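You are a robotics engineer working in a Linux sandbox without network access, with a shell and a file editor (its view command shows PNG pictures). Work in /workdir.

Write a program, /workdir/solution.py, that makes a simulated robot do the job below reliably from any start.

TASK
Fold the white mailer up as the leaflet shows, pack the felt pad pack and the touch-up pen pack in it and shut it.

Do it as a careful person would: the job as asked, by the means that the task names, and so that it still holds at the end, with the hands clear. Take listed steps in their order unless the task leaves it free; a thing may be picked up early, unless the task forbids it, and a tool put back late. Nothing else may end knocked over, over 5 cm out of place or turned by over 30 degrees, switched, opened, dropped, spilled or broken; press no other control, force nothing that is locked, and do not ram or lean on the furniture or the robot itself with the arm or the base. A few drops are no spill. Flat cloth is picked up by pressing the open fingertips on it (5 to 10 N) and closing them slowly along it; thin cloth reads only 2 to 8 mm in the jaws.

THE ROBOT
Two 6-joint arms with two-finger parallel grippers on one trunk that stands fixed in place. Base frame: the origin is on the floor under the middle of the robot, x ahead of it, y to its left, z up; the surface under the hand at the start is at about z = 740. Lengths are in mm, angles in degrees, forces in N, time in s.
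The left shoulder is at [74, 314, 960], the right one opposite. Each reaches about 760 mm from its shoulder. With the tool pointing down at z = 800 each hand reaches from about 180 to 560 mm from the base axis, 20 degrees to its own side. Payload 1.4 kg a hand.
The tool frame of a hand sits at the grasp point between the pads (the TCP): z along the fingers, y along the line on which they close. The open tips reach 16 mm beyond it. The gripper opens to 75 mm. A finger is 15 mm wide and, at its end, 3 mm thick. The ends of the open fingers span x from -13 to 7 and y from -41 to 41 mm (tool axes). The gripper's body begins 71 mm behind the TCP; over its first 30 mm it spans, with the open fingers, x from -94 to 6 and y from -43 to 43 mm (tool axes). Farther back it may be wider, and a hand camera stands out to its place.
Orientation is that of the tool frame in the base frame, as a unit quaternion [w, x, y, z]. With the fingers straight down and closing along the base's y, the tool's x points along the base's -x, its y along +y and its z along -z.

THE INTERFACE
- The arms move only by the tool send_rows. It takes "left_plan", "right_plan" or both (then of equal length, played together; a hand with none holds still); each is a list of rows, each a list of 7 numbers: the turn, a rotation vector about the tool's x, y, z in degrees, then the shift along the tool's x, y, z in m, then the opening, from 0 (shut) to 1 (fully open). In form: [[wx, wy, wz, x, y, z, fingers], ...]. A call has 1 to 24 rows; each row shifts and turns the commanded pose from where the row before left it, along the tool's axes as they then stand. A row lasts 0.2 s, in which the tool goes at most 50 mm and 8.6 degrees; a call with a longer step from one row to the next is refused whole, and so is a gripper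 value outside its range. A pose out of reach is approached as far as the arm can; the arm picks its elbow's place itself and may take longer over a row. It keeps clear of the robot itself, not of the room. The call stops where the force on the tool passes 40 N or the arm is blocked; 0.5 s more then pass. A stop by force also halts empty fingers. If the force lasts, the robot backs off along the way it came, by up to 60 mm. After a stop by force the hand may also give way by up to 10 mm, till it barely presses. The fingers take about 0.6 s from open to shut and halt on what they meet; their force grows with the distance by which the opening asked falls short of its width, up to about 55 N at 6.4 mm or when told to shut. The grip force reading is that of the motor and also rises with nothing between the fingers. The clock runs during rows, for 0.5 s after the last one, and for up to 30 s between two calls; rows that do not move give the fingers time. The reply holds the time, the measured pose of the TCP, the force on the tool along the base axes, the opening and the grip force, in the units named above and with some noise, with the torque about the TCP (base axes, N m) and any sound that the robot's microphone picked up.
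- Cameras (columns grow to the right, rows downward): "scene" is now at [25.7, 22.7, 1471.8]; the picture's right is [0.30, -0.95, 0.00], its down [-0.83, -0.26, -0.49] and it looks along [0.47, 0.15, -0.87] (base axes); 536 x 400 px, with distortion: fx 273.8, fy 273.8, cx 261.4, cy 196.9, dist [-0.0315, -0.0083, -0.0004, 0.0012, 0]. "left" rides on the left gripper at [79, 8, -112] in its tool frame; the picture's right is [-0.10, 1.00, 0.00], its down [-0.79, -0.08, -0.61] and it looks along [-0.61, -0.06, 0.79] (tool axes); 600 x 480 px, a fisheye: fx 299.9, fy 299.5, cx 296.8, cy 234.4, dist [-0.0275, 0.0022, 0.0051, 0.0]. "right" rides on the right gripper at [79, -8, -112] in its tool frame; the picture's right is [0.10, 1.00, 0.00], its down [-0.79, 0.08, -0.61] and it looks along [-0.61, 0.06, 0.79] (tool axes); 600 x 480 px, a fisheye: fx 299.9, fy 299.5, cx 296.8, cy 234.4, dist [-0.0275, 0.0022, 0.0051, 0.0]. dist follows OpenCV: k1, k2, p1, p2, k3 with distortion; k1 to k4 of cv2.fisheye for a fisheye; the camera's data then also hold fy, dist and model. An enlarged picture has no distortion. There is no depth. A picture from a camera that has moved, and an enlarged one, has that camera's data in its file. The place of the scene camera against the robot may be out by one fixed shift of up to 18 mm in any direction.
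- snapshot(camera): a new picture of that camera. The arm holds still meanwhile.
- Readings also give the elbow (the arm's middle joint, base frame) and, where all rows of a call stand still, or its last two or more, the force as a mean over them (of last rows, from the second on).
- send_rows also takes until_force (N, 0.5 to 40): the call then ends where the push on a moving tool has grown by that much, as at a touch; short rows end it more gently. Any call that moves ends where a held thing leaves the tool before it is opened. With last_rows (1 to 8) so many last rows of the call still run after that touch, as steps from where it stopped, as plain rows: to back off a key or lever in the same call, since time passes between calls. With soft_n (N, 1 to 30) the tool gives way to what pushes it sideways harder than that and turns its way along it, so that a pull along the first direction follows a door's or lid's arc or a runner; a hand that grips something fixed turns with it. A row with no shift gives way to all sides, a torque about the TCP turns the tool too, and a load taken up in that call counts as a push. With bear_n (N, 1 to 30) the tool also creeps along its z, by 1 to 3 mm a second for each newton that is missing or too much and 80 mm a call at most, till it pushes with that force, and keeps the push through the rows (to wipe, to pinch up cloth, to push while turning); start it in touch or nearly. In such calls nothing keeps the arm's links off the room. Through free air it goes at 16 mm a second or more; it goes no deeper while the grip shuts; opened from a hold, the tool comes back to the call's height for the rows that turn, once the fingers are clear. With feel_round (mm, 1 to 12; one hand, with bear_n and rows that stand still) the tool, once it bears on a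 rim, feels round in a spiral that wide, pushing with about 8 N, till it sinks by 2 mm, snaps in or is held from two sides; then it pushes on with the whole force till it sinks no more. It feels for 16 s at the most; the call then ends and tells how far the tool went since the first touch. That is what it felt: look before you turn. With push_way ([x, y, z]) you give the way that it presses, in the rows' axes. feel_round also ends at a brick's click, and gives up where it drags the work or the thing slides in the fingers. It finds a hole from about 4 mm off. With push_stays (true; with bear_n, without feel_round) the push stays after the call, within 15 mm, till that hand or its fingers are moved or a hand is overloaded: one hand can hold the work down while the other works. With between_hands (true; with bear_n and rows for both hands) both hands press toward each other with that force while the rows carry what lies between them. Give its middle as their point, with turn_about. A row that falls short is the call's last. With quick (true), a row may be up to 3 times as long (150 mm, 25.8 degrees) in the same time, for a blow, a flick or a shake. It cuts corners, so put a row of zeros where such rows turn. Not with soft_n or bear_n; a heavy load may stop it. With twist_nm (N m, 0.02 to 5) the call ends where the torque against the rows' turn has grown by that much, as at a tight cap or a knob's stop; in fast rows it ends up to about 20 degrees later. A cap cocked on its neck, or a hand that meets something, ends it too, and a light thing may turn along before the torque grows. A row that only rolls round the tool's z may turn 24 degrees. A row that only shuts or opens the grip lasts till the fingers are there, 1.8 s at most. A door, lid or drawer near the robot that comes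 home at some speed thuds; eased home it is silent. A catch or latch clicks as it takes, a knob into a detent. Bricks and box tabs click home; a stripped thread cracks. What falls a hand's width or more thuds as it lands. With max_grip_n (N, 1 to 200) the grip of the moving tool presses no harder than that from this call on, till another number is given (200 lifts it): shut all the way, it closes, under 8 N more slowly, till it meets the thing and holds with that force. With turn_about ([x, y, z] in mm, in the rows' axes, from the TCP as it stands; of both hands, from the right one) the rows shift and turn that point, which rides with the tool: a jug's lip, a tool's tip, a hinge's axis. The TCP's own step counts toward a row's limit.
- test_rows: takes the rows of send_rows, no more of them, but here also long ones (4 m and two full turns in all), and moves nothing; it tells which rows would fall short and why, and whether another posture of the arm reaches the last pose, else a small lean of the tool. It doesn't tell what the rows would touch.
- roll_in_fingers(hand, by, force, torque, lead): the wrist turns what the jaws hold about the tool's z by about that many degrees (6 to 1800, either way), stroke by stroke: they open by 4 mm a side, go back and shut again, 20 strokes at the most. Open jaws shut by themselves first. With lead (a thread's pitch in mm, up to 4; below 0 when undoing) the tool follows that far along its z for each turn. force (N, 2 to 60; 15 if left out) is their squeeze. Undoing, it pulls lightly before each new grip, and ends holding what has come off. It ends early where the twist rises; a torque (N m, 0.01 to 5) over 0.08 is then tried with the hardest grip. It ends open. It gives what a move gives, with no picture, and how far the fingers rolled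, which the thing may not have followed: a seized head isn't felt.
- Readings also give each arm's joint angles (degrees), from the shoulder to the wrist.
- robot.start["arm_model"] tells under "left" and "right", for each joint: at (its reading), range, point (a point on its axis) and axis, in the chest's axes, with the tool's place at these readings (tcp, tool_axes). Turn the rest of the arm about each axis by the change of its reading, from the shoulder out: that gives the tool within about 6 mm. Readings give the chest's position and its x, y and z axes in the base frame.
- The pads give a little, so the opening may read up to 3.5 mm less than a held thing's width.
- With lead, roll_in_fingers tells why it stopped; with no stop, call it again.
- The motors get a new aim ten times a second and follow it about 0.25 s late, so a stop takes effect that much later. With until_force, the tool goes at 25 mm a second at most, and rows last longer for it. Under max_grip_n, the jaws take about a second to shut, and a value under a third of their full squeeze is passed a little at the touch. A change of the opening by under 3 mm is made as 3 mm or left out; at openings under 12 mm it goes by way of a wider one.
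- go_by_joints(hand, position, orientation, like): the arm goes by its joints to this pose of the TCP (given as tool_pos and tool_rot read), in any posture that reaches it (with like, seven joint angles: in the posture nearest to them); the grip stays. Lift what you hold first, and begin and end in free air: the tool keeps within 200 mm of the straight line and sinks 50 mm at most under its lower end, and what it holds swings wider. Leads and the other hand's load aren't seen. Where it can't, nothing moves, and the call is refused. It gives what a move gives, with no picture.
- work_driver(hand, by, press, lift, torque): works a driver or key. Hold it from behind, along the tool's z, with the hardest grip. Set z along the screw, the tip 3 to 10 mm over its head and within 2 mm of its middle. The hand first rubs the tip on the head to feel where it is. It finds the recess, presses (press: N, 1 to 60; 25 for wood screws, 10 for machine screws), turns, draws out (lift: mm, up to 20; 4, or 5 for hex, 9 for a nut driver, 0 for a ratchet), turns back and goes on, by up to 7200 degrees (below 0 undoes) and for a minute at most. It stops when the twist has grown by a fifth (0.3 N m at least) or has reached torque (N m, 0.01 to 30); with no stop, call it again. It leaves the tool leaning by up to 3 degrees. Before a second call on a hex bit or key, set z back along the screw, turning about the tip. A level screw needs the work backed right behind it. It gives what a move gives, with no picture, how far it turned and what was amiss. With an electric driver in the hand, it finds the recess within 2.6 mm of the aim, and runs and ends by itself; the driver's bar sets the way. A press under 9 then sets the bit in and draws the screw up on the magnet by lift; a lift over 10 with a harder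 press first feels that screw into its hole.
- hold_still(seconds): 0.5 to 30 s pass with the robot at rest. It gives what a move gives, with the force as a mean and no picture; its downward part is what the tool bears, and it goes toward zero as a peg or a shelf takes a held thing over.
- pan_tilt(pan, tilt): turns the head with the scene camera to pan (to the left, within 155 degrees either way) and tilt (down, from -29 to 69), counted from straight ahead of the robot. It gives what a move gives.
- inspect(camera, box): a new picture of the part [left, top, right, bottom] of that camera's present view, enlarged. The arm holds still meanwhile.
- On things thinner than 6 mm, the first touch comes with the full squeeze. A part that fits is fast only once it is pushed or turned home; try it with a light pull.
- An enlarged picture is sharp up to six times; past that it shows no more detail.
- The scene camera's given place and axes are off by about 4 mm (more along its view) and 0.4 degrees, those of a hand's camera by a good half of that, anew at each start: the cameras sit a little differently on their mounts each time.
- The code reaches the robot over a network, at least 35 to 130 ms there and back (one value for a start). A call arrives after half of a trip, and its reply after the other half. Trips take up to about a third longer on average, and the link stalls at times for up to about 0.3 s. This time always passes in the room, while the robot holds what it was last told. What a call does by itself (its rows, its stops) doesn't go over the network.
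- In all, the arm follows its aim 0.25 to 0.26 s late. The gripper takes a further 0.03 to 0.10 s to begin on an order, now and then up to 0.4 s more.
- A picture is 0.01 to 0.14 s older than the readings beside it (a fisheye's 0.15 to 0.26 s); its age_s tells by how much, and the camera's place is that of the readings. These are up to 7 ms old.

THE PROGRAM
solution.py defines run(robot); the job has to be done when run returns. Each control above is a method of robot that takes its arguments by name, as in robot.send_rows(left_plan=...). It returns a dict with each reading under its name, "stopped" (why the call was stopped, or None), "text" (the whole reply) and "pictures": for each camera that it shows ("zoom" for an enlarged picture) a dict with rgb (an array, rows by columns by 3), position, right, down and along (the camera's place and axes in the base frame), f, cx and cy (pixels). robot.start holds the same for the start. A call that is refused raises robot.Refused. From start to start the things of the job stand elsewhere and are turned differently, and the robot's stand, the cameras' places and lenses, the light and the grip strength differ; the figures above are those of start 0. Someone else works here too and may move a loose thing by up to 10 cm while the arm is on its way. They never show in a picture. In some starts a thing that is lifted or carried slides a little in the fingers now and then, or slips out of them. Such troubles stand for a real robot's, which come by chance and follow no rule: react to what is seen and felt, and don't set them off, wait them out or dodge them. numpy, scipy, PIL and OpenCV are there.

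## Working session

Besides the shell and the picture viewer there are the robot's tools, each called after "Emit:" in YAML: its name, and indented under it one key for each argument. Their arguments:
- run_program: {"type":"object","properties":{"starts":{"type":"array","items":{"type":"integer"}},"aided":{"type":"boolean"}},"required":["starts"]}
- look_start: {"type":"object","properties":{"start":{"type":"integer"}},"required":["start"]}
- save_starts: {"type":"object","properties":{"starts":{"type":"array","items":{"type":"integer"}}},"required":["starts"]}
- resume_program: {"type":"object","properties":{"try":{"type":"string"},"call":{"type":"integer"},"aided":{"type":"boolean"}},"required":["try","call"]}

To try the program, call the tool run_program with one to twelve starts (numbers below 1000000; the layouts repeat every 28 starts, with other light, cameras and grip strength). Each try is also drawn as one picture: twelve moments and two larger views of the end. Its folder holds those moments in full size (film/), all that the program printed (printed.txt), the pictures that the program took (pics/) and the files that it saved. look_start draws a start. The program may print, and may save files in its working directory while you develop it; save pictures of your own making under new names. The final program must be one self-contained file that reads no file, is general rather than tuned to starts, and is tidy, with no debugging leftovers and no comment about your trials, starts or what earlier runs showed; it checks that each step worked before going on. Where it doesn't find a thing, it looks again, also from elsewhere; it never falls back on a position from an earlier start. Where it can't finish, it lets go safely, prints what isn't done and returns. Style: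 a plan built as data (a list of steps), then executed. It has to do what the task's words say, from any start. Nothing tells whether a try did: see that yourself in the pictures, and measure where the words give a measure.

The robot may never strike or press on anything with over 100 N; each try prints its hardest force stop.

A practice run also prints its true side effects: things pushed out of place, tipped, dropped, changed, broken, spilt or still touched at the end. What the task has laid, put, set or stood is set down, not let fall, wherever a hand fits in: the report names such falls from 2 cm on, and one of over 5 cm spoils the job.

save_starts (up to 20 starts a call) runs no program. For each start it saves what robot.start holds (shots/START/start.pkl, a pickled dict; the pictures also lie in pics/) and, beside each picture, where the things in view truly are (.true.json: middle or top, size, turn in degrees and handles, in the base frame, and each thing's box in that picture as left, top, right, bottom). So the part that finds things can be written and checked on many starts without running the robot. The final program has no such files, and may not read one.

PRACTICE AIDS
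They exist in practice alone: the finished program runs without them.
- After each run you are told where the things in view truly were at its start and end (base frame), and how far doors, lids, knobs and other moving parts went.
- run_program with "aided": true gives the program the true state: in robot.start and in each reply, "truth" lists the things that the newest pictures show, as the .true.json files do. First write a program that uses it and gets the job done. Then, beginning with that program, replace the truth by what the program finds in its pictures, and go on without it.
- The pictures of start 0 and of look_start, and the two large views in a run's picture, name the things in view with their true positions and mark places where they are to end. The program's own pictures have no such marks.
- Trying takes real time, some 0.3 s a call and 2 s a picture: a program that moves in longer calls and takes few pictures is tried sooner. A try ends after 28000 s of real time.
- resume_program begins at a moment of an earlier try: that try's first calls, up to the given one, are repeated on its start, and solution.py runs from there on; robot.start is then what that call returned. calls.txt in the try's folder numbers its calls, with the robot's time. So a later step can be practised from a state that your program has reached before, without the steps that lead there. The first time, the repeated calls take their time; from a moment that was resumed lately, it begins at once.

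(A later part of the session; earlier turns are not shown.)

```bash
cd /workdir; cat runs/115_start49/log.txt | cut -c1-220 | tail -90; cat fin/main.py
```

```text
== fold the right wing in try 0 (27) call 457
  467 wing: lbe=89 li=96 lo=90 lt=83 rbe=89 ri=97 ro=90 rt=82 rw=172 tuck=90 @457,-2,742 y1 t0 | r[ 44 -43  96]w0
  468 back: rfe=89 rw=102 @457,-2,741 y0 | r[ 17 -93  98]w0
  470 look [451.7  14.8] 0.5 q0.83 lw=2 rw=101 tuck=95
== fold the left wing in try 0 (28) call 470
  473 look [451.4  13.9] 0.3 q0.85 lw=3 tuck=95
  475 hold: back=90 front=90 rbe=90 rw=101 @457,-2,742 | r[-52 -48  51]w2
  476 look [452.3  14.5] 0.2 q0.85 lw=2 tuck=95
  486 wing: lw=162 lid=-4 @459,-4,741 y-1 | l[45 46 98]w0
  487 back: lfe=89 lw=95 rbe=89 | l[17 94 97]w0
  489 look [454.   13.7] -0.8 q0.83 lw=96 lid=-3 tuck=95
== shut the lid try 0 (29) call 489
  492 wedge: back=89 tuck=116 @458,-3,741 y0 | l[ 35  16 145]w42
  493 lid 19: back=91 lid=16 rbe=90 | l[  6  16 134]w42
  497 look [453.8  12.9] -0.4 q0.72 lid=18 tuck=105
  498 lid 41: lid=35 @460,-3,741 y-1 | l[-12  16 115]w36
  500 look [454.2  12.2] -0.8 q0.72 lid=35 tuck=102
  501 lid 60: lid=58 tuck=112 @462,-4,741 | l[-26  15  91]w32
  502 look [456.   11.6] -0.7 q0.79 lid=62 tuck=113
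  503 lid 73: lid=72 tuck=105 @465,-4,741 | l[-30  15  75]w32
  504 look [458.9  10.7] 0.0 q0.85 tuck=113 lid=81 OFF [-0.7 -1.4  0.8] lid=72
  505 open u=71: lfe=90 lid=79 rfe=90 tuck=99 @462,-4,741 y0 | l[-46  15  64]w60
  506 look [457.   11.4] 0.4 q0.80 tuck=109 lid=86
  508 down: front=89 lfe=89 lid=87 rfe=89 tuck=93 | l[-44  16  60]w60
  509 press: lid=92 tuck=90 @459,-2,741 y1 | l[-51  23  49]w60
  510 ease: lid=79 tuck=99 | l[-45  15  71]w60
  517 look [454.1  14.6] 1.1 q0.77 tuck=102 lid=73
== shut the lid try 1 (29) call 517
  519 open u=72: lbe=90 lid=78 | l[-53  18  69]w60
  520 look [454.4  13.9] 0.8 q0.78 tuck=100 lid=83
  522 down: lid=89 tuck=91 | l[-55  19  58]w60
  523 press: lid=92 tuck=90 @458,0,741 y2 | l[-61  27  48]w60
  524 ease: lid=81 tuck=97 | l[-56  15  70]w60
  531 look [452.1  16.2] 1.7 q0.78 tuck=101 lid=75
== shut the lid try 2 (29) call 531
  533 open u=72: lid=80 tuck=98 | l[-53  18  66]w60
  534 look [452.5  15.2] 1.5 q0.79 tuck=106 lid=85
  536 down: lid=89 tuck=91 | l[-55  19  58]w60
  537 press: lid=92 tuck=90 @456,1,741 | l[-62  28  44]w60
  538 ease: lid=80 tuck=98 @456,0,741 | l[-54  15  72]w60
  545 look [451.   16.9] 2.4 q0.77 tuck=103 lid=75
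== shut the lid try 3 (29) call 545
  547 open u=72:  | l[-53  17  67]w60
  548 look [451.1  16.1] 2.1 q0.78 tuck=91 lid=85
  550 down: lid=89 tuck=90 | l[-54  18  59]w60
  551 press: lid=92 @455,2,741 | l[-61  28  44]w60
  552 ease: lid=80 tuck=98 | l[-54  15  71]w60
  559 look [449.7  18.3] 2.5 q0.76 tuck=94 lid=76
== shut the lid try 4 (29) call 559
  561 open u=72:  | l[-53  17  67]w60
  562 look [450.1  17.3] 2.3 q0.78 tuck=71 lid=86 OFF [ 0.  -1.5 -0.3] tuck=98 tuck=98
  564 down: lid=89 tuck=91 | l[-55  19  59]w60
  565 press: lid=92 tuck=90 @452,4,741 | l[-63  29  44]w60
  566 ease: lid=80 tuck=98 | l[-55  15  72]w60
  573 look [447.   20.5] 2.6 q0.78 tuck=102 lid=75
== shut the lid try 5 (29) call 573
  575 open u=72: lid=79 tuck=99 y3 | l[-52  18  68]w60
  576 look [447.5  19.8] 2.4 q0.78 tuck=91 lid=84
  578 down: lid=88 tuck=91 | l[-54  19  59]w60
  579 press: lid=92 tuck=90 @450,6,741 | l[-62  28  45]w60
  580 ease: lid=79 tuck=99 | l[-54  15  73]w60
  587 look [444.8  22.5] 3.3 q0.77 tuck=93 lid=76


# ---------------------------------------------------------------- the plan
# done: the check of a step's result. loose: the angles at which the creases that it works on may stand after it.
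Step = collections.namedtuple('Step', 'title action arguments done loose', defaults=[{}])
TRIES = 6


def fold(title, action, arguments, crease, least, span):
    return Step(title, action, arguments, lambda job: job.folds[crease] >= least, {crease: range(*span, 3)})


def park(name, hand):
    return Step(f'lay the {name} aside', Job.park, (name, hand), lambda job: job.parked(name))


def pack(name, hand):
    return Step(f'pack the {name}', Job.pack_in, (name, hand), lambda job: name in job.packed)


def spread(side):
    return Step(f'bend the {side} wing back', Job.spread_wing, (side,), lambda job: job.folds[side + ' wing'] < 6,
                {side + ' wing': range(-30, 40, 3)})


def side_wall(side):
    outer, top, inner = (f'{side} {name}' for name in ('outer', 'top', 'inner'))
    return [Step(f'lift the {side} flap', Job.lift_flap, (side,), lambda job: job.flap_height(side) > 14,
                 {top: range(0, 50, 6), inner: range(0, 40, 8), outer: range(0, 20, 6)}),
            Step(f'roll the {side} flap over', Job.roll_flap, (side,), lambda job: side in job.locked,
                 {outer: range(0, 91, 9), top: range(0, 91, 16), inner: range(0, 101, 20)})]


PLAN = [
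    Step('find the mailer', Job.survey, (), lambda job: job.place is not None),
    Step('calibrate the arms', Job.calibrate, (), lambda job: job.calibrations > 0),
    park('felt pad pack', 'right'),
    park('pen pack', 'left'),
    Step('slide the mailer between the hands', Job.slide_blank, (), Job.in_place),
    Step('calibrate the arms there', Job.calibrate, (), lambda job: job.calibrations > 1),
    park('felt pad pack', 'right'),
    park('pen pack', 'left'),
    Step('raise the front wall', Job.raise_front, ('right',), lambda job: job.folds['front'] >= 30,
         {'front': range(0, 120, 5), 'back': range(0, 50, 10), 'floor': range(0, 45, 10)}),
    fold('fold the front wall up', Job.push_front, ('right',), 'front', 78, (20, 120)),
    fold('raise the back wall', Job.push_back, ('left', 'side of floor', 98), 'back', 44, (10, 110)),
    fold('fold the back wall up', Job.push_back, ('left', 'flap', 158), 'back', 78, (10, 110)),
    *map(spread, HANDS),
    *[fold(f'fold the {side} {wall} ear in', Job.fold_ear, (side, wall), f'{side} {wall} ear', 86, (-30, 120))
      for side in HANDS for wall in ('front', 'back')],
    fold('square the front wall', Job.square_wall, ('left', 'front'), 'front', 83, (55, 110)),
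    fold('square the back wall', Job.square_wall, ('left', 'back'), 'back', 84, (55, 110)),
    *side_wall('right'),
    *side_wall('left'),
    pack('felt pad pack', 'right'),
    pack('pen pack', 'left'),
    fold('fold the tuck in', Job.fold_tuck, ('right',), 'tuck', 68, (-10, 120)),
    fold('fold the right wing in', Job.fold_wing, ('right',), 'right wing', 83, (-20, 120)),
    fold('fold the left wing in', Job.fold_wing, ('left',), 'left wing', 83, (-20, 120)),
    Step('shut the lid', Job.shut_lid, ('left',), Job.is_shut, {'lid': range(-4, 95, 4), 'tuck': range(45, 111, 8)}),
]


def carry_out(job, step):
    """Do a step, and again if need be, till its result is seen. Tells whether it was."""
    job.loose = step.loose
    for job.tries in range(TRIES):
        if step.done(job):
            return True
        job.log('== %s try %d' % (step.title, job.tries))
        try:
            step.action(job, *[job.rig.arms.get(word, word) for word in step.arguments])
            if step.loose:
                job.look()
        except (Trouble, job.rig.robot.Refused) as trouble:
            print(f'{step.title}: {trouble}')
            job.log('trouble %s' % trouble)
            with contextlib.suppress(Trouble, job.rig.robot.Refused):
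                job.recover()
    return step.done(job)


def run(robot):
    job = Job(robot)
    for k, step in enumerate(PLAN):
        if not carry_out(job, step):
            print('Not done:', '; '.join(later.title for later in PLAN[k:]))
            break
    else:
        print('The mailer is folded, packed and shut.')
    with contextlib.suppress(Trouble, robot.Refused):
        job.recover()
        job.clear_view()
```

View /workdir/runs/115_start49/film.png

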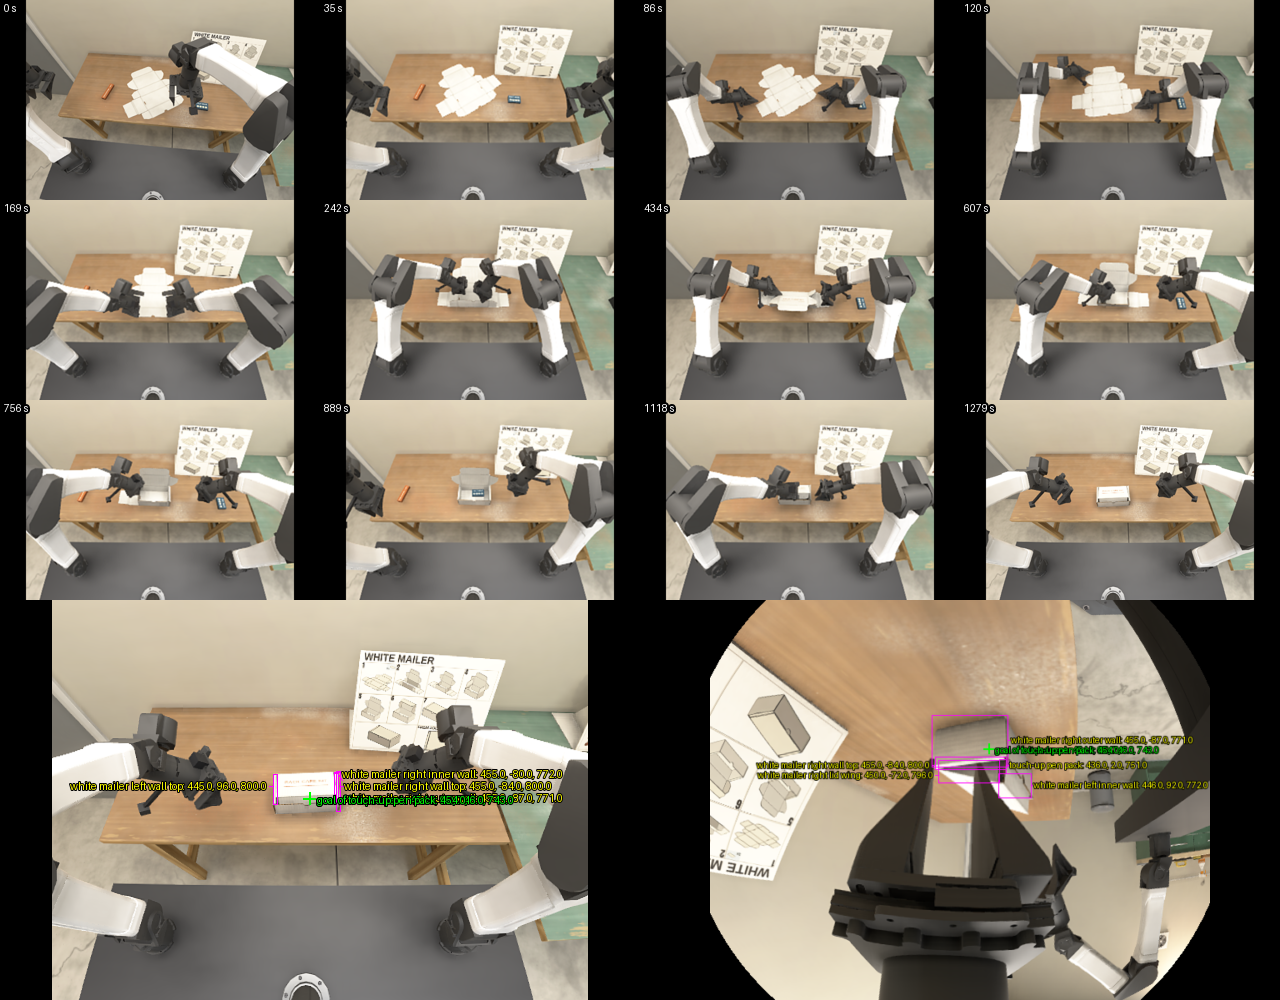

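```bash
cd /workdir; cat fin/ops.py
```

```text
# ---------------------------------------------------------------- folding and packing
MIRROR = np.diag([1., -1, 1, 1])
BACK_CREASE = np.array([51.5, 0, 0])
# Where the fingertips set a pack down: x, y, z, how far from its middle they hold it, and their lean away from the lid.
BERTHS = {'felt pad pack': (17, 43, 16, 20, 16), 'pen pack': (-16, 20, 22, 24, 9)}
# The folds of a side whose tab has clicked home.
LOCKED = {'outer': 90, 'top': 81, 'inner': 98, 'front ear': 90, 'back ear': 90}
# Where the fingertips hold the card down: x, y, their azimuth, dip and roll, and their opening.
HOLDS = {'back wall': (103, -10, (-88, 46, 0), 0), 'rear of floor': (22, 52, (-88, 46, 0), 0),
         'side of floor': (-5, 76, (-81, 42, 15), 0), 'flap': (0, 165, (-90, 46, 0), 70),
         'tray': (-5, 24, (-60, 52, 0), 0)}
# At these angles of an ear: the azimuth, dip and roll that keep the hand off the wing and the walls.
EAR_TURNS = {'front': ([-30, 30, 90, 150, 176], [-60, -70, -80, -99, -102], [48, 48, 48, 37, 34.5], [0, 0, 0, -3, -12]),
             'back': ([-35, 60, 90, 120, 176], [-42, -70, -70, -70, -52], [32, 32, 32, 28, 24], [-92] * 5)}


def swung(panel, deg, point):
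    """Where a point of the flat blank gets to when this panel's crease is folded."""
    return at(hinge(*PANELS[panel][1:3], deg), point)


class Job(Bench):
    """Poses and forces are written for the left hand, in the mailer's frame; the right hand mirrors them."""

    def __init__(self, robot):
        super().__init__(robot)
        self.holds = {self.left: None, self.right: None}
        self.folds, self.loose, self.locked, self.packed = dict.fromkeys(PANELS, 0.), {}, set(), set()

    # ---- how the mailer stands
    def slack(self):
        """The creases that may give a little while others are worked on."""
        folds = self.folds
        walls = [wall for wall in ('front', 'back') if folds[wall] > 20 and len(self.locked) < 2]
        flaps = [f'{side} {wall} ear' for side in HANDS for wall in walls]
        if folds['back'] > 42:
            flaps += ['left wing', 'right wing', 'lid']
        tuck = ['tuck'] if folds['tuck'] > 30 or 'lid' in self.holds.values() else []
        return walls + [name for name in flaps if folds[name] < 60] + tuck

    def look(self, **loose):
        """See where the mailer lies and how far its creases are folded."""
        self.box, self.folds = self.eyes.mailer(self.box, self.folds, self.slack(), loose or self.loose)

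    def lock(self, side):
        """Note that a side's tab sits in its slot, which fixes the folds there."""
        self.locked.add(side)
        self.loose = {}
        self.folds.update({f'{side} {name}': angle for name, angle in LOCKED.items()})
        if len(self.locked) == 2:
            self.folds.update(front=89.5, back=89.5)

    def see_packs(self):
        view = self.eyes.zoom(at(self.box, CUBE * [150, 230, 120]))
        self.packed = {name for name in PACKS if shows_in_tray(view, self.box, name)}
        self.log(str(self.packed))

    def frame(self, panel, folds=()):
        """A panel's pose in the mailer's frame, with these folds in place of the ones seen."""
        return panel_poses(np.eye(4), {**self.folds, **dict(folds)})[panel]

    def flap_height(self, side):
        return at(self.frame(side + ' inner'), [0, 213 if side == 'left' else -213, 0])[2]

    def is_shut(self):
        """Whether the lid lies level, with the tuck inside the front wall."""
        return self.folds['lid'] >= 86 and at(self.frame('tuck'), [240, 0, 0])[0] > -54

    # ---- moving about the mailer and holding it
    def way(self, arm, point, R, spot=END, push=(0, 0, 0), grip=None):
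        """The waypoint at which this spot of the hand lies at this point."""
        M = MIRROR if arm.side < 0 else np.eye(4)
        return self.box @ M @ tips_at(point, R, spot) @ M, grip, list((self.box @ M)[:3, :3] @ push)

    def sweep(self, arm, way, start, end, force, most, stride=18):
        """Push a panel round its crease, never far ahead of it, and the harder the more the fingertip lags."""
        angles = np.arange(start - 10, end + 20, 2.)
        tips = np.array([at(way(a)[0], END) for a in angles])
        reached, tired = start, 0
        while reached < end - 3 and tired < 3:
            aim = min(reached + stride, end + 4)
            self.go(arm, (way(aim)[0], way(aim - 10, force=force)[2]), speed=7, rest=1)
            before, reached = reached, angles[np.linalg.norm(tips - at(arm.now, END), axis=1).argmin()]
            tired += force >= most and reached < before + 4
            force = np.clip(force + np.clip(.13 * (aim - reached), -1, 2), 1, most)

    def stand_by(self, arm):
        return self.way(arm, [-60, 230, 130], tool(-60, 55))

    def leave(self, arm, opening=None, rise=12):
        """Let go, draw the hand back along its fingers and take it to the side of the mailer."""
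        self.go(arm, [0, 0, 0], opening, speed=14)
        T = raised(arm.goal, rise)
        _, y, z = at(inv(self.box) @ T, END)
        back = np.clip(min((105 - z) / -T[2, 2], 240 - y * arm.side), 0, 130)
        self.go(arm, T, T @ pose([0, 0, -back]), speed=14)
        self.go(arm, self.stand_by(arm), speed=25)
        self.rig.anchor(arm)
        self.holds[arm] = None

    def leave_holds(self):
        for arm in self.holds:
            if self.holds[arm]:
                self.leave(arm)

    def withdraw(self, arm):
        """Set down what is in a hand, or take it off whatever it touches."""
        if arm in self.taken and arm.width > 15:
            self.put_back(arm)
        elif self.box is not None and np.linalg.norm(at(arm.now, END) - self.box[:3, 3]) < 270:
            self.leave(arm, max(30, arm.width + 12) if arm.grip < arm.width - 1.5 else None)
        self.holds[arm] = None

    def recover(self):
        """After a mishap, free both hands: first the one that was at work, unless the other is in its way."""
        busy = sorted(self.holds, key=lambda arm: bool(self.holds[arm]))
        for arm in busy * 2:
            if arm in busy:
                with contextlib.suppress(Trouble, self.rig.robot.Refused):
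                    self.withdraw(arm)
                    busy.remove(arm)
        if self.calibrations > 1:
            self.look()

    def press(self, arm, name):
        """Hold the card down with the fingertips, and see where it then lies."""
        other = self.other(arm)
        for each in (arm, other) if name == 'tray' else (arm,):
            if self.holds[each]:
                self.leave(each)
        x, y, angles, opening = HOLDS[name]
        R = tool(*angles)
        T, _, push = self.way(arm, [x, y, CARD / 2], R, lowest(R, opening), (0, 0, -24))
        self.holds[arm] = name
        self.go(arm, (raised(T, 25) @ pose([0, 0, -100]), opening), raised(T, 25))
        self.go(arm, T, push, speed=8, rest=1)
        self.log('held')
        if name != 'back wall':
            self.folds['floor'] = 0
        if self.holds[other]:
            self.leave(other)
        self.look()

    def hold(self, arm, name):
        """Hold the mailer down. If it has been pushed off its place, draw it back under the fingertips."""
        if self.holds[arm] != name:
            self.press(arm, name)
        for _ in range(3):
            off = gap(self.box, self.place)[0]
            if name == 'flap' or np.linalg.norm(off) < 14:
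                return
            push = list(arm.push)
            self.go(arm, [0, 0, -8], (pose(off) @ arm.goal, list(2.5 * unit(off) - 8 * Z)), speed=5, rest=2)
            moved = (at(arm.now, END) - at(arm.goal, END)) * (X + Y)
            self.go(arm, (pose(moved) @ arm.goal, [0, 0, -8]), push, rest=1)
            self.box = pose(off + moved) @ self.box
            self.log('drawn')
            self.look()

    def hold_wall(self, arm):
        """Pinch the front wall."""
        def wall(y, z, opening, force=0.):
            return self.way(arm, [-51.5, y, z], tool(-90, 31), (6, 0, TIP), (0, 0, -force), opening)
        if self.holds[self.other(arm)]:
            self.let_go(self.other(arm))
            self.look()
        if self.holds[arm] != 'front wall':
            self.holds[arm] = 'front wall'
            self.go(arm, wall(150, 120, 24), wall(90, 85, 24), wall(52, 46, 24), speed=14)
            self.go(arm, wall(52, 46, 0), wall(52, 46, 0, 3), rest=3, max_grip_n=40)
            self.log('hold')
            self.look()

    def hold_lid(self, arm):
        """Pinch the upright lid just over its crease."""
        def lid(y, height, opening, force=0., azimuth=-90, dip=26):
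            F = self.frame('lid')
            R = F[:3, :3] @ rot(Y, 90) @ tool(azimuth, dip)
            return self.way(arm, at(F, [109.5 + height, y, 0]), R, (6, 0, TIP), (0, 0, -force), opening)
        if self.holds[arm] != 'lid':
            self.travel({each: self.way(each, [-20, 200, 150], tool(-80, 45))[0] for each in self.holds})
            self.holds[arm] = 'lid'
            self.go(arm, self.way(arm, [-10, 175, 125], tool(-80, 38)), lid(150, 56, 50, azimuth=-83, dip=32),
                    lid(110, 40, 50, azimuth=-86, dip=29), lid(64, 22, 44), speed=16)
            self.go(arm, lid(64, 22, 0), lid(64, 22, 0, 4), rest=3, max_grip_n=45)
            self.log('hold')
            self.look()

    def let_go(self, arm):
        """Open the fingers that pinch the lid or the front wall, and draw them back."""
        opening, back, swing = (44, 85, 6 * arm.side) if self.holds[arm] == 'lid' else (24, 70, 0)
        self.holds[arm] = None
        self.go(arm, [0, 0, 0], opening, speed=14)
        self.go(arm, slid(arm.goal @ pose([0, 0, -back]), [0, 0, swing]), speed=14)

    # ---- the front and the back wall
    def tilt_floor(self, arm):
        """Push the front edge toward the back crease till it rises: the floor stays a little tilted."""
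        R = rot(Y, -6 - 2 * self.tries) @ tool(-90, 62)
        spot = lowest(R, OPENING)

        def tip(x, z, push=(0, 0, 0)):
            return self.way(arm, [x, 45, z], R, spot, push, OPENING)

        def edge(a, force, radius=160.5):
            x, _, z = at(hinge(BACK_CREASE, Y, a), [51.5 - radius, 0, -1.4])
            return tip(x, z, rot(Y, a) @ [force, 0, min(1, a / 10)])
        self.go(arm, tip(-120, 70), tip(-119, 9), rest=2)
        self.sight(arm)
        self.press(self.other(arm), 'back wall')
        self.go(arm, tip(-113, -1.4), [0, 0, -7], speed=4, rest=1)
        self.go(arm, tip(-109, -1.4, (12, 0, -7)), speed=1, rest=1)
        self.log('pushed', arm)
        for a in (0, 1, 2, 4):
            self.go(arm, edge(a, 8.5), speed=7, rest=1)
        self.log('edge', arm)
        self.go(arm, *[edge(a, 8.5) for a in (6, 10, 16, 22, 27)], speed=7)
        self.log('V', True)
        self.go(arm, edge(20, 6), edge(12, 6), edge(9, 0, 172), speed=7)
        self.log('off', True)

    def front_way(self, arm, a, radius=46, force=0., lean=None, opening=40):
        """The front fingertip on the outside of the front wall, when that stands at this angle."""
        lean = np.interp(a, [95, 125], [25, 5]) if lean is None else lean
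        return self.way(arm, swung('front', a, [-51.5 - radius, 62, -1.5]), rot(Y, -lean) @ tool(-90, 62),
                        (6, -opening / 2, TIP), rot(Y, a) @ [0, 0, force], opening)

    def raise_front(self, arm):
        """Tilt the floor about the back crease, pinch the front wall and keep it up while the floor goes down."""
        def ramp(tilt, radius, opening=56, z=0):
            point = at(hinge(BACK_CREASE, Y, tilt), [51.5 - radius, 55, z - 1.5])
            return self.way(arm, point, rot(Y, -30) @ tool(-90, 62), (6, -opening / 2, TIP), grip=opening)

        def pinch(a, tilt, force=0.):
            point = at(hinge(BACK_CREASE, Y, tilt), [-51.5, 55, 0]) + rot(Y, a) @ [-36, 0, 0]
            return self.way(arm, point, rot(Y, a - 90) @ tool(-90, 62), (6, 0, TIP), (0, 0, -force), 0)
        self.travel({each: self.stand_by(each)[0] for each in self.holds})
        juts = self.box[0, 3] - self.edge < 97
        if self.folds['back'] + self.folds['floor'] < 8 and not juts:
            self.tilt_floor(arm)
        else:
            self.press(self.other(arm), 'back wall')
            self.go(arm, ramp(7, 190, z=90))
        under = -4 if juts else 2
        self.go(arm, ramp(7, 176), ramp(under, 172 - under), ramp(under + .2, 154), speed=6)
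        self.log('in')
        self.go(arm, *[ramp(a, *along(a, [5, 30, 58], [151, 148, 139], [56, 44, 16])) for a in (*range(5, 54, 8), 58)],
                speed=8, rest=2)
        self.go(arm, pinch(59, 59), speed=4, rest=4)
        self.log('pinch', True)
        self.go(arm, *[pinch(a, a) for a in (70, 80, 88)], speed=8, rest=10)
        self.log('V', True)
        self.go(arm, pinch(75, 75), pinch(60, 60), pinch(60, 48), speed=9)
        self.leave(self.other(arm))
        self.go(arm, *[pinch(60, tilt, 2) for tilt in range(40, -1, -10)], speed=9, rest=1)
        self.go(arm, *[pinch(a, 0, 3) for a in (70, 80, 90, 100, 106)], speed=6, rest=1)
        self.log('up', True)
        self.press(self.other(arm), 'rear of floor')
        self.go(arm, self.front_way(arm, 100, 40, lean=-10, opening=20),
                *[self.front_way(arm, a) for a in range(90, 39, -10)], speed=8)
        self.leave(arm)

    def push_front(self, arm):
        """Card springs back, so a wall is first laid almost onto the floor and kept there a while."""
        front = functools.partial(self.front_way, arm)
        self.hold(self.other(arm), 'rear of floor')
        start, end = self.folds['front'] - 14, 152
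        self.go(arm, front(start + 15, 125), front(start, 80), front(start))
        self.go(arm, *[front(a, force=np.interp(a, [start, 100, 136, end], [0, 3, 3.5, 7]))
                       for a in np.linspace(start, end, 12)], speed=6, rest=3)
        self.log('front', True)
        self.rig.dwell(30)
        self.log('front')
        self.go(arm, *map(front, np.linspace(end, 60, 10)), speed=8)
        self.leave(arm)

    def push_back(self, arm, hold, end):
        """The same for the back wall, with the fingers laid behind the lid."""
        def peg(a, force=0., y=None):
            y = y or np.interp(a, [35, 70], [98, 68])
            radius = np.interp(a, [60, 100, 140], [110, 105, 48])
            azimuth, dip, below = along(a, [10, 90, 165], [-65, -85, -75], [24, 24, 35],
                                        [9 + (122 - min(y, 98)) * .8, 8, 8])
            R = tool(azimuth + max(y - 98, 0) / 5, dip, -90)
            return self.way(arm, swung('back', a, [51.5 + radius, y, -below]), R, END, rot(Y, -a) @ [0, 0, force], 0)
        self.hold(self.other(arm), hold)
        start = max(self.folds['back'] - 14, 18)
        self.go(arm, self.way(arm, [30, 200, 110], tool(-75, 45, -45), grip=0), raised(peg(start + 20, y=185)[0], 10),
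                peg(start, y=160))
        self.go(arm, peg(start), speed=12)
        self.log('under')
        self.go(arm, *[peg(a, 1.5) for a in np.linspace(start, end, 14)], speed=11, rest=2)
< truncated lines 295-298 >
...end > 140 else 10)
        self.log('back')
        self.go(arm, *map(peg, np.linspace(end, .4 * end - 2, 10)), speed=12)
        self.leave(arm, rise=0)

    def spread_wing(self, arm):
        """A wing that leans in would catch the side flap, so pinch it and twist it back."""
        def wing(a, opening=0):
            point = at(self.frame('left wing', {'left wing': a}), [176, 117, 0])
            return self.way(arm, point, rot(Z, a) @ tool(-90, 54), grip=opening)
        self.hold(self.other(arm), 'flap' if self.holds[self.other(arm)] == 'flap' else 'tray')
        start = self.folds[arm.name + ' wing']
        self.go(arm, (wing(start)[0] @ pose([0, 0, -65]), 44))
        self.go(arm, wing(start, 44), wing(start), speed=12, rest=2, max_grip_n=30)
        self.go(arm, *map(wing, np.linspace(start, -17 - 6 * self.tries, 5)), speed=5, rest=5)
        self.log('spread', True)
        self.go(arm, wing(0), speed=5)
        self.leave(arm, 44)

    # ---- the ears
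    def fold_ear(self, arm, wall):
        """Lay an ear against the inside of its wall, from where it springs back to square."""
        end = 1 if wall == 'back' else -1

        def ear(a, radius=37., force=0.):
            x, y, _ = swung(wall, self.folds[wall], swung(f'left {wall} ear', a, [end * 67.5, 89.5 + radius, -7]))
            R = tool(*along(a, *EAR_TURNS[wall]))
            return self.way(arm, [x, y, 16], R, END, rot(Z, end * a) @ [-end * force, 0, 0], 0)
        self.hold(self.other(arm), 'tray')
        start = self.folds[f'{arm.name} {wall} ear'] - 20
        self.go(arm, (ear(start, 70)[0] @ pose([0, 0, -80]), 0))
        self.go(arm, ear(start, 70), ear(start), speed=10, rest=1)
        self.log('at')
        self.go(arm, *[ear(a, force=1.5 + self.tries) for a in np.linspace(start, 180, 11)], speed=8, rest=3)
        self.log('ear', True)
        self.rig.dwell(1 + 10 * self.tries)
        self.go(arm, *map(ear, range(160, 59, -20)), speed=10)
        self.log('off')
        self.leave(arm)

    def square_wall(self, arm, wall):
        """Pinch an ear and press it down onto the floor, which stands its wall upright."""
        end, dip, follow = (1, 41, 1) if wall == 'back' else (-1, 66, -.5)

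        def ear(a, opening=0, force=0., short=0.):
            F = self.frame(f'left {wall} ear', {wall: a, f'left {wall} ear': 96})
            R = rot(Y, follow * (93 - a)) @ tool(0, dip)
            return self.way(arm, at(F, [end * 84, 119, 0]) - short * R[:, 2], R, END, (0, 0, -force), opening)
        self.leave_holds()
        start, above = self.folds[wall], self.way(arm, [-60, 150, 130], tool(-25, 58))[0]
        self.go(arm, (above, 34), ear(start, 34, short=65))
        self.go(arm, ear(start, 34), ear(start), speed=10, rest=3, max_grip_n=25)
        self.log('pinched', True)
        self.go(arm, *[ear(a, force=5) for a in np.linspace(start, 93, 4)], ear(93, force=11 + 3 * self.tries),
                speed=4, rest=4)
        self.log('pressed', True)
        self.rig.dwell(3 + 10 * self.tries)
        self.go(arm, ear(90), ear(90, 30), ear(90, 30, short=65), speed=10)
        self.go(arm, above, self.stand_by(arm), max_grip_n=200)

    # ---- the side walls
    def flap_way(self, arm, y, z, lean, opening=0, finger=0, force=(0, 0), x=-8):
        """finger: 1 for the outer fingertip, -1 for the inner one, 0 for the middle between them."""
        spot = (6, finger * opening / 2, TIP)
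        return self.way(arm, [x, y, z], rot(X, -lean) @ tool(0, 64), spot, (0, *force), opening)

    def lift_flap(self, arm):
        """Push a side flap's edge toward its creases and carry it up, so that it stays off the table."""
        tips = functools.partial(self.flap_way, arm)

        def edge(y, z, force=(0, 0)):
            return tips(y, z, (18, 10, 26)[self.tries % 3], OPENING, 1, force, -25)

        def bent(a, force=9.5):
            _, y, z = rot(X, a) @ [0, 61, -1.4]
            return edge(152 + y, z, (rot(X, .85 * a) @ [0, -force, 0])[1:])
        self.hold(self.other(arm), 'tray')
        self.go(arm, tips(215, 120, 20), edge(228, 50))
        self.go(arm, edge(222, 10), rest=1)
        self.go(arm, edge(218, -1.4), edge(218, -1.4, (0, -6)), speed=4, rest=2)
        self.go(arm, edge(213, -1.4, (-10, -6)), speed=2, rest=3)
        self.go(arm, edge(213, -1.4, (-10, -16)), rest=2)
        self.log('touch', arm)
        self.go(arm, edge(213, -1.4, (-9.5, -1)), rest=2)
        for a in (0, 4, 8, 12):
            self.go(arm, bent(a), speed=5, rest=1)
        self.log('edge', arm)
        self.go(arm, *map(bent, (18, 24, 30)), speed=5, rest=6)
        self.go(arm, *map(bent, range(36, 67, 6)), edge(165, 54, (-5, -2)), speed=5, rest=3)
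        self.log('lifted', arm)
        self.go(arm, bent(60, 0), bent(48, 0), edge(225, 50), speed=6)
        self.go(arm, edge(262, 62), tips(262, 62, 30), speed=14)

    def roll_flap(self, arm):
        """Push the outer wall up and keep it there with the outer finger while the inner one curls the flap down
        inside. Then pinch both walls, rock the inner one upright and press its tab into the slot."""
        tips = functools.partial(self.flap_way, arm)

        def peg(a):
            radius, inward = along(a, [6, 30, 50], [161, 153, 140], [3, 1.5, 0])
            _, y, z = swung('left outer', a, [0, radius, 0])
            return tips(y, z, 58, force=(rot(X, a) @ [0, -inward, 2])[1:])
        self.hold(self.other(arm), 'tray')
        self.go(arm, tips(245, 45, 30), tips(228, 9, 58), tips(185, 5, 58), speed=12)
        self.go(arm, tips(163, 3, 58, force=(-4, -1.5)), speed=6, rest=2)
        self.log('under')
        self.go(arm, *map(peg, (8, 14, 20, 26)), speed=4, rest=1)
        self.log('26')
        self.go(arm, *map(peg, range(31, 88, 8)), speed=7, rest=2)
        self.log('up', True)
        self.go(arm, tips(102, 46, 58, 16, 1, (-2, 0)), tips(98, 46, 56, 28, 1, (-2, 0)),
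                tips(97, 46, 48, 48, 1, (-2, 0)), speed=4, rest=1)
        self.log('open', True)
        self.go(arm, tips(55, 72, 28, 51, -1, (-1.5, -2)), tips(53, 59, 14, 52, -1, (0, -3)), speed=5, rest=1)
        self.log('over', True)
        self.go(arm, tips(53, 46, 10, 48, -1, (0, -3)), tips(58, 32, 6, 39, -1, (0, -2)),
                tips(68, 22, 3, 27, -1, (0, -1)), speed=4, rest=1)
        self.log('down', True)
        self.go(arm, tips(86, 22, 0), rest=2, max_grip_n=25)
        self.log('pinch')
        for lean, pull in ((12, 4), (18, 6), (24, 8), (24, 10)):
            if arm.width > 15.5 or lean > 12:
                self.go(arm, tips(88, 25, lean, force=(0, pull)), rest=2)
                self.log('rock')
            self.go(arm, tips(89, 24, 0, force=(0, pull)), rest=3)
            self.log('pull')
            if arm.width < 12:
                break
        self.rig.heard.clear()
        for lean, force, grip in ((0, 16, 25), (0, 24, 25), (-8, 20, 45), (-14, 24, 45), (0, 28, 45)):
            self.go(arm, tips(88, 22, lean, force=(0, -force)), rest=3, max_grip_n=grip)
            self.log('push')
            if 'click' in self.rig.heard:
                self.lock(arm.name)
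                break
        self.go(arm, [0, 0, 0])
        self.go(arm, tips(89, 20, 0, 30), tips(89, 85, 0, 30), speed=10, rest=1)
        self.leave(arm)
        if self.tries and arm.name not in self.locked:
            # A tab that is home already does not click again, but only then does the wall stay upright.
            self.look()
            if self.folds[arm.name + ' outer'] > 86:
                self.lock(arm.name)

    # ---- the packs
    def pack_in(self, name, arm):
        """Set a pack on the floor of the tray, clear of where the wings and the tuck will come down."""
        (x, y, z, offset, lean), width = BERTHS[name], PACKS[name][1]

        def over(x, y, z, lean=lean, opening=0):
            return self.way(arm, [x, y, z], rot(Y, -lean) @ tool(-90, 70), (0, -opening / 2, TIP))[0]

        def ways(pack):
            for grasp in grasps(pack, 70, offset):
                end = beside[:3, 3] * (X + Y) + grasp[:3, 3] * Z
                for extra in (0, -360 * arm.side):
                    yield carried(grasp, end, gap(grasp, beside)[1][2] + extra, 9)
        beside = over(-15, 215, 22, 0)
        self.leave_holds()
        self.clear_view()
        if self.tries:
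            self.see_packs()
        if name in self.packed:
            return
        way = self.take(arm, name, ways)
        self.carry(arm, name, *[raised(T, 18) for T in way])
        self.carry(arm, name, over(-15, 215, 86, 4), over(-12, y + 10, 86, 6), over(x / 2 - 8, y, 58, lean / 2 + 3),
                   over(x - 3, y, 38))
        self.log('in')
        self.carry(arm, name, over(x - 2, y, z + 9), over(x, y, z), speed=4)
        self.log('set', True)
        self.set_grip(arm, width + 7)
        if name == 'felt pad pack':
            # The pack has tipped flat: the front fingertip slides it to the back wall, to make room for the other.
            self.go(arm, *[(over(x, y - offset, 12, 19, opening), opening)
                           for x, opening in ((-9, 50), (10, 35), (2, 35))], speed=5)
            self.log('shove', True)
        self.go(arm, over(x - lean / 4, y, 42), speed=8, max_grip_n=200)
        self.go(arm, over(-12, y, 70, 8), over(-15, y + 40, 100, 6), over(-30, 215, 120, 0), speed=10)
        self.look()
        self.see_packs()

    # ---- the lid
    def fold_tuck(self, arm):
        """Push the tuck over, almost onto the lid, while the other hand holds that."""
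        def tuck(a, radius=None, force=0., y=15):
            F = self.frame('tuck', {'tuck': a})
            point = at(F, [208.4 + (radius or np.interp(a, [90, 150], [45, 39])), y, -6])
            R = tool(*along(a, [-20, 40, 90, 160], [-78, -80, -80, -68], [34, 38, 48, 50]))
            return self.way(arm, point, R, END, F[:3, 2] * force, 0)
        self.hold_lid(self.other(arm))
        start = self.folds['tuck'] - 8
        self.go(arm, self.way(arm, [20, 150, 195], tool(-76, 34), grip=0), tuck(start - 18, y=95), tuck(start - 18))
        self.go(arm, tuck(start, force=1), speed=7)
        self.sweep(arm, tuck, start, 159 + 4 * self.tries, 4, 10)
        self.log('tuck', True)
        if self.tries:
            self.rig.dwell(10 * self.tries)
        self.go(arm, *map(tuck, range(140, 59, -20)), tuck(50, 60), speed=10)

    def fold_wing(self, arm):
        """Lay a wing against the inside of the lid, from where it springs back to square."""
        def wing(a, radius=36, force=0.):
            F = self.frame('left wing', {'left wing': a})
            R = tool(*along(a, [0, 170], [-76, -55], [28, 18], [0, 60]))
            return self.way(arm, at(F, [149.5, 81 + radius, -7]), R, END, F[:3, 2] * force, 0)
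        (self.hold_lid if arm is self.right else self.hold_wall)(self.other(arm))
        start = self.folds[arm.name + ' wing'] - 22
        self.go(arm, self.way(arm, [15, 175, 145], tool(-76, 38), grip=0), wing(start, 75), wing(start))
        self.sweep(arm, wing, start, 178 + 5 * self.tries, 2, 7, 26)
        self.rig.dwell(5 + 15 * self.tries)
        self.log('wing')
        self.go(arm, *[wing(a, force=1) for a in range(160, 99, -20)], wing(80), speed=6)
        self.log('back')
        self.go(arm, wing(60), wing(60, 80), speed=8)

    def wedge(self, arm, lid, tuck, slack, force, lift=0.):
        """The front fingertip on the tuck, and the rear finger behind the corner between tuck and lid."""
        radius, lean = along(lid, [0, 17, 30, 70], [40, 40, 38, 22], [6, 22, 25, 25])
        F, R = self.frame('lid', {'lid': lid}), rot(Y, -lean)
        front = at(self.frame('tuck', {'lid': lid, 'tuck': tuck}), [208.4 + radius, 20, -1.5])
        to_corner = (at(F, [209.9, 20, -1.5]) - front) @ R[:, 0]
        to_lid = (at(inv(F), front)[2] + 1.5) / -(F[:3, 2] @ R[:, 0])
        opening = min(max(to_corner, to_lid) + slack, OPENING)
        return self.way(arm, front + lift * R[:, 2], R @ tool(-90, np.interp(tuck, [60, 100], [48, 56])),
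                        (6, -opening / 2, TIP), (0, 0, -force), opening)

    def tuck_in(self, arm):
        """Bring the lid down with its corner wedged between the fingers, so the tuck stays bent till it is inside."""
        holder = self.other(arm)
        if self.folds['lid'] < 15:
            self.hold_wall(holder)
        lid, tuck = self.folds['lid'], self.folds['tuck']
        self.go(arm, self.way(arm, [-10, 140, 175], tool(-80, 42)),
                self.way(arm, [25 - lid, 110, 190], tool(-90, 42), grip=52))
        self.go(arm, self.wedge(arm, lid, tuck - 10, 12, 0, 14), rest=1)
        self.go(arm, *[self.wedge(arm, lid, a, *along(a, [85, 115], [12, 2], [1, 2]))
                       for a in np.linspace(tuck - 10, 115, 5)], speed=5, rest=1)
        self.log('wedge')
        aim = lid
        for _ in range(7):
            aims = np.linspace(aim, min(aim + 22, 73), 4)[1:]
            self.go(arm, *[self.wedge(arm, a, 115, 1, 2.5) for a in aims], speed=6, rest=1)
            self.log('lid %d' % aims[-1])
            if self.holds[holder] and aims[-1] > 15:
                self.let_go(holder)
            self.look(lid=range(int(lid) - 12, int(aims[-1]) + 14, 3), tuck=range(95, 141, 9))
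            lid = self.folds['lid']
            aim = min(aims[-1], lid + 4)
            if aims[-1] > 72 and lid > 60:
                return
            if np.linalg.norm(gap(self.box, self.place)[0]) > 60:
                break
        raise Trouble('the lid does not follow the fingers')

    def shut_lid(self, arm):
        """Press the lid home with the rear fingertip, which stays where it lay in the wedge."""
        def top(lid, force, lean=5., lift=0.):
            point = at(self.frame('lid', {'lid': lid}), [109.5 + radius, 20, -1.5]) + lift * Z
            return self.way(arm, point, rot(Y, -lean) @ tool(-90, 58), (6, 30, TIP), (0, 0, -force), 60)

        def from_crease():
            return at(inv(self.box @ self.frame('lid')) @ arm.now, [6, arm.side * arm.width / 2, TIP])[0] - 109.5
        lid, radius = self.folds['lid'], 72
        if lid < 64:
            self.tuck_in(arm)
            lid, radius = self.folds['lid'], np.clip(from_crease(), 55, 80)
        else:
            self.go(arm, self.way(arm, [-30, 120, 140], tool(-85, 50), grip=60), top(lid, 0, lift=25))
        self.go(arm, top(lid + 3, 3, 15), speed=4, rest=2)
        self.log('open u=%d' % radius)
        self.look(lid=range(55, 93, 3), tuck=range(70, 121, 10))
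        radius = np.clip(from_crease(), 50, 85)
        self.go(arm, top(max(lid, 82), 3, 10), top(90, 4), speed=4, rest=2)
        self.log('down', True)
        self.go(arm, top(90, min(26 + 4 * self.tries, 36)), rest=4)
        self.log('press')
        self.go(arm, top(90, 0), top(90, 0, lift=12), speed=4)
        self.log('ease')
        for each in (arm, self.other(arm)):
            self.leave(each)
```

```bash
cd /workdir; for f in $(ls -d runs/09[2-9]_* runs/1*_* ); do if [ -f $f/log.txt ] && grep -q "ease" $f/log.txt; then echo "## $f"; grep -E " tuck: | press: | ease: | down: (lid|front)| wing: | back: .*[rl]w=" $f/log.txt | grep -v "pressed" | cut -c1-110 | tail -8; fi; done | tail -150
```

```text
## runs/092_start2
  557 tuck: back=90 lid=2 tuck=156 @455,57,745 t3 | r[ 37 -18 117]w0
  569 wing: rw=169 tuck=75 @458,57,744 y2 t2 | r[ 48 -44  95]w0
  570 back: rw=100 @457,57,743 | r[ 20 -93  96]w0
  588 wing: back=88 lw=160 lid=-4 @461,55,741 y0 | l[49 49 97]w0
  589 back: back=89 lw=94 @460,55,741 | l[19 97 96]w0
  608 down: front=89 lfe=89 lid=90 rfe=89 tuck=89 | l[-40  18  57]w60
  609 press: lid=92 tuck=88 | l[-44  22  50]w60
  610 ease: lid=91 | l[-41  17  68]w60
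## runs/092_start7
  579 tuck: tuck=159 @439,78,745 y-1 t3 | r[ 43 -17 119]w0
  591 wing: rw=166 tuck=75 @441,77,743 y0 t2 | r[ 47 -44  96]w0
  592 back: rw=97 @440,78,742 y-1 t0 | r[ 20 -94  98]w0
  610 wing: back=88 lw=166 lid=-3 @442,77,741 | l[ 47  43 100]w0
  611 back: lw=98 @441,77,741 | l[ 18  93 100]w0
  630 down: front=89 lfe=89 lid=87 rfe=89 tuck=92 | l[-39  14  60]w60
  631 press: lid=92 tuck=88 @439,80,741 | l[-42  20  53]w60
  632 ease: lid=91 | l[-42  14  72]w60
## runs/092_start8
  408 tuck: tuck=162 @433,22,744 y1 t3 | r[ 43 -17 121]w0
  420 wing: rw=167 tuck=72 @436,23,744 y2 | r[ 48 -46  98]w0
  421 back: rw=98 @436,23,743 y1 t1 | r[ 20 -94  99]w0
  439 wing: back=88 lw=164 lid=-3 @439,20,741 y-1 | l[49 44 98]w0
  440 back: back=89 lw=96 | l[20 94 99]w0
  459 down: front=89 lid=90 tuck=90 | l[-40  15  57]w60
  460 press: lid=92 tuck=88 | l[-42  20  50]w60
  461 ease: lid=91 | l[-39  13  69]w60
## runs/092_start9
  532 tuck: back=90 lid=2 tuck=158 @436,70,745 t4 | r[ 40 -17 124]w0
  544 wing: rw=168 tuck=74 @439,70,744 y4 t3 | r[ 48 -43 100]w0
  545 back: rw=99 y3 t2 | r[ 20 -93 102]w0
  563 wing: back=88 lw=171 lid=-3 @440,69,741 y2 | l[49 43 93]w0
  564 back: back=89 lfe=90 lw=100 | l[21 93 95]w0
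  584 down: lid=89 tuck=91 @453,67,741 | l[-45  17  58]w60
  585 press: lid=92 tuck=88 @451,69,741 y3 | l[-52  23  50]w60
  586 ease: lid=91 | l[-47  16  69]w60
## runs/093_start10
  613 tuck: lfe=89 lid=2 tuck=157 @453,78,744 t3 | r[ 41 -17 120]w0
  625 wing: rt=81 rw=164 tuck=75 @455,78,743 y2 t1 | r[ 45 -46  98]w0
  626 back: rw=97 @454,78,742 t0 | r[ 17 -94  98]w0
  644 wing: back=88 lw=166 lid=-4 @452,78,741 | l[ 49  45 101]w0
  645 back: lw=98 | l[ 20  94 102]w0
  664 down: front=89 lid=85 tuck=94 | l[-40  16  61]w60
  665 press: lfe=89 lid=91 rfe=89 tuck=88 @450,83,741 | l[-46  23  52]w60
  666 ease:  | l[-41  15  74]w60
## runs/093_start12
  1020 tuck: back=90 tuck=160 @407,18,744 y1 t3 | r[ 42 -20 122]w0
  1032 wing: rw=170 tuck=68 @411,18,744 y2 t2 | r[ 49 -47  99]w0
  1033 back: rw=100 @410,18,743 | r[ 20 -96 100]w0
  1051 wing: back=88 lw=162 lid=-4 @414,16,741 y0 | l[50 47 97]w0
  1052 back: back=89 lw=95 | l[20 94 98]w0
  1073 down: front=89 lid=88 rfe=89 tuck=92 | l[-45  17  59]w60
  1074 press: lid=92 rfe=90 tuck=88 @425,15,741 | l[-50  23  50]w60
  1075 ease:  | l[-47  17  70]w60
## runs/106_start31
  486 tuck: lid=2 tuck=162 @448,27,743 t2 | r[ 42 -16 122]w0
  498 wing: rw=161 tuck=73 @453,28,742 y5 t1 | r[ 46 -47  99]w0
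  499 back: rw=95 @452,28,742 y4 t0 | r[ 18 -92  97]w0
  517 wing: back=88 lfe=90 lw=158 lid=-4 @453,26,741 y2 | l[ 47  49 100]w0
  518 back: back=89 lfe=89 lw=93 | l[19 97 99]w0
  537 down: front=89 lid=86 tuck=93 | l[-41  17  61]w60
  538 press: lid=92 tuck=88 @451,30,741 y4 | l[-46  25  51]w60
  539 ease: lid=91 | l[-43  16  72]w60
## runs/106_start35
  536 tuck: lfe=89 lid=4 tuck=157 @458,56,744 t2 | r[ 38 -19 120]w0
  548 wing: lid=3 rw=164 tuck=67 @461,56,743 y-3 t1 | r[ 44 -45  99]w0
  549 back: lid=2 rw=96 @460,57,742 y-4 t0 | r[ 15 -94  95]w0
  567 wing: lbe=89 lw=162 @460,55,741 y-5 | l[46 47 97]w0
  568 back: lfe=90 lw=95 | l[16 95 95]w0
  587 down: front=89 lid=89 tuck=91 | l[-37  17  59]w59
  588 press: lid=92 tuck=88 @462,56,741 | l[-40  22  51]w59
  589 ease: lid=91 | l[-38  16  70]w60
## runs/106_start39
  468 tuck: tuck=161 @448,50,743 t2 | r[ 41 -19 120]w0
  480 wing: rw=164 tuck=73 @451,50,742 y3 t1 | r[ 46 -46  97]w0
  481 back: rw=96 @450,51,742 t0 | r[ 17 -94  98]w0
  499 wing: back=88 lw=164 lid=-3 @451,47,741 y1 | l[47 45 98]w1
  500 back: back=89 lw=96 y2 | l[19 94 99]w1
  519 down: front=89 lid=88 rfe=89 tuck=92 | l[-37  15  60]w60
  520 press: lid=92 tuck=88 | l[-40  19  52]w60
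  521 ease: lid=91 | l[-38  15  71]w60
## runs/106_start41
  472 tuck: tuck=158 @448,97,743 t2 | r[ 41 -18 121]w0
  484 wing: rw=165 tuck=72 @450,97,742 y1 t1 | r[ 45 -45  99]w0
  485 back: rw=97 @449,98,742 y0 t0 | r[ 17 -94  98]w0
  503 wing: back=88 lw=159 lid=-4 @451,95,741 y-1 | l[50 48 99]w0
  504 back: back=89 lfe=90 lw=93 | l[20 96 98]w0
  523 down: front=89 lid=89 tuck=91 | l[-36  16  59]w60
  524 press: lfe=89 lid=91 tuck=88 @451,95,741 | l[-42  20  51]w60
  525 ease:  | l[-35  17  71]w60
## runs/109_start21
  444 tuck: lid=2 tuck=159 @443,12,743 t2 | r[ 40 -17 123]w0
  456 wing: rw=163 tuck=70 @447,13,743 y1 t1 | r[ 46 -47  99]w0
  457 back: rw=96 @446,13,742 y0 t0 | r[ 18 -95  99]w0
  475 wing: back=88 lw=165 lid=-3 @447,11,741 | l[ 47  44 100]w0
  476 back: lw=97 | l[ 19  93 101]w0
  496 down: front=89 lfe=89 lid=86 tuck=94 | l[-39  15  62]w60
  497 press: lid=92 tuck=88 @444,15,741 y0 | l[-45  23  52]w60
  498 ease: lid=91 | l[-40  14  73]w60
## runs/115_start49
  551 press: lid=92 @455,2,741 | l[-61  28  44]w60
  552 ease: lid=80 tuck=98 | l[-54  15  71]w60
  564 down: lid=89 tuck=91 | l[-55  19  59]w60
  565 press: lid=92 tuck=90 @452,4,741 | l[-63  29  44]w60
  566 ease: lid=80 tuck=98 | l[-55  15  72]w60
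  578 down: lid=88 tuck=91 | l[-54  19  59]w60
  579 press: lid=92 tuck=90 @450,6,741 | l[-62  28  45]w60
  580 ease: lid=79 tuck=99 | l[-54  15  73]w60
```

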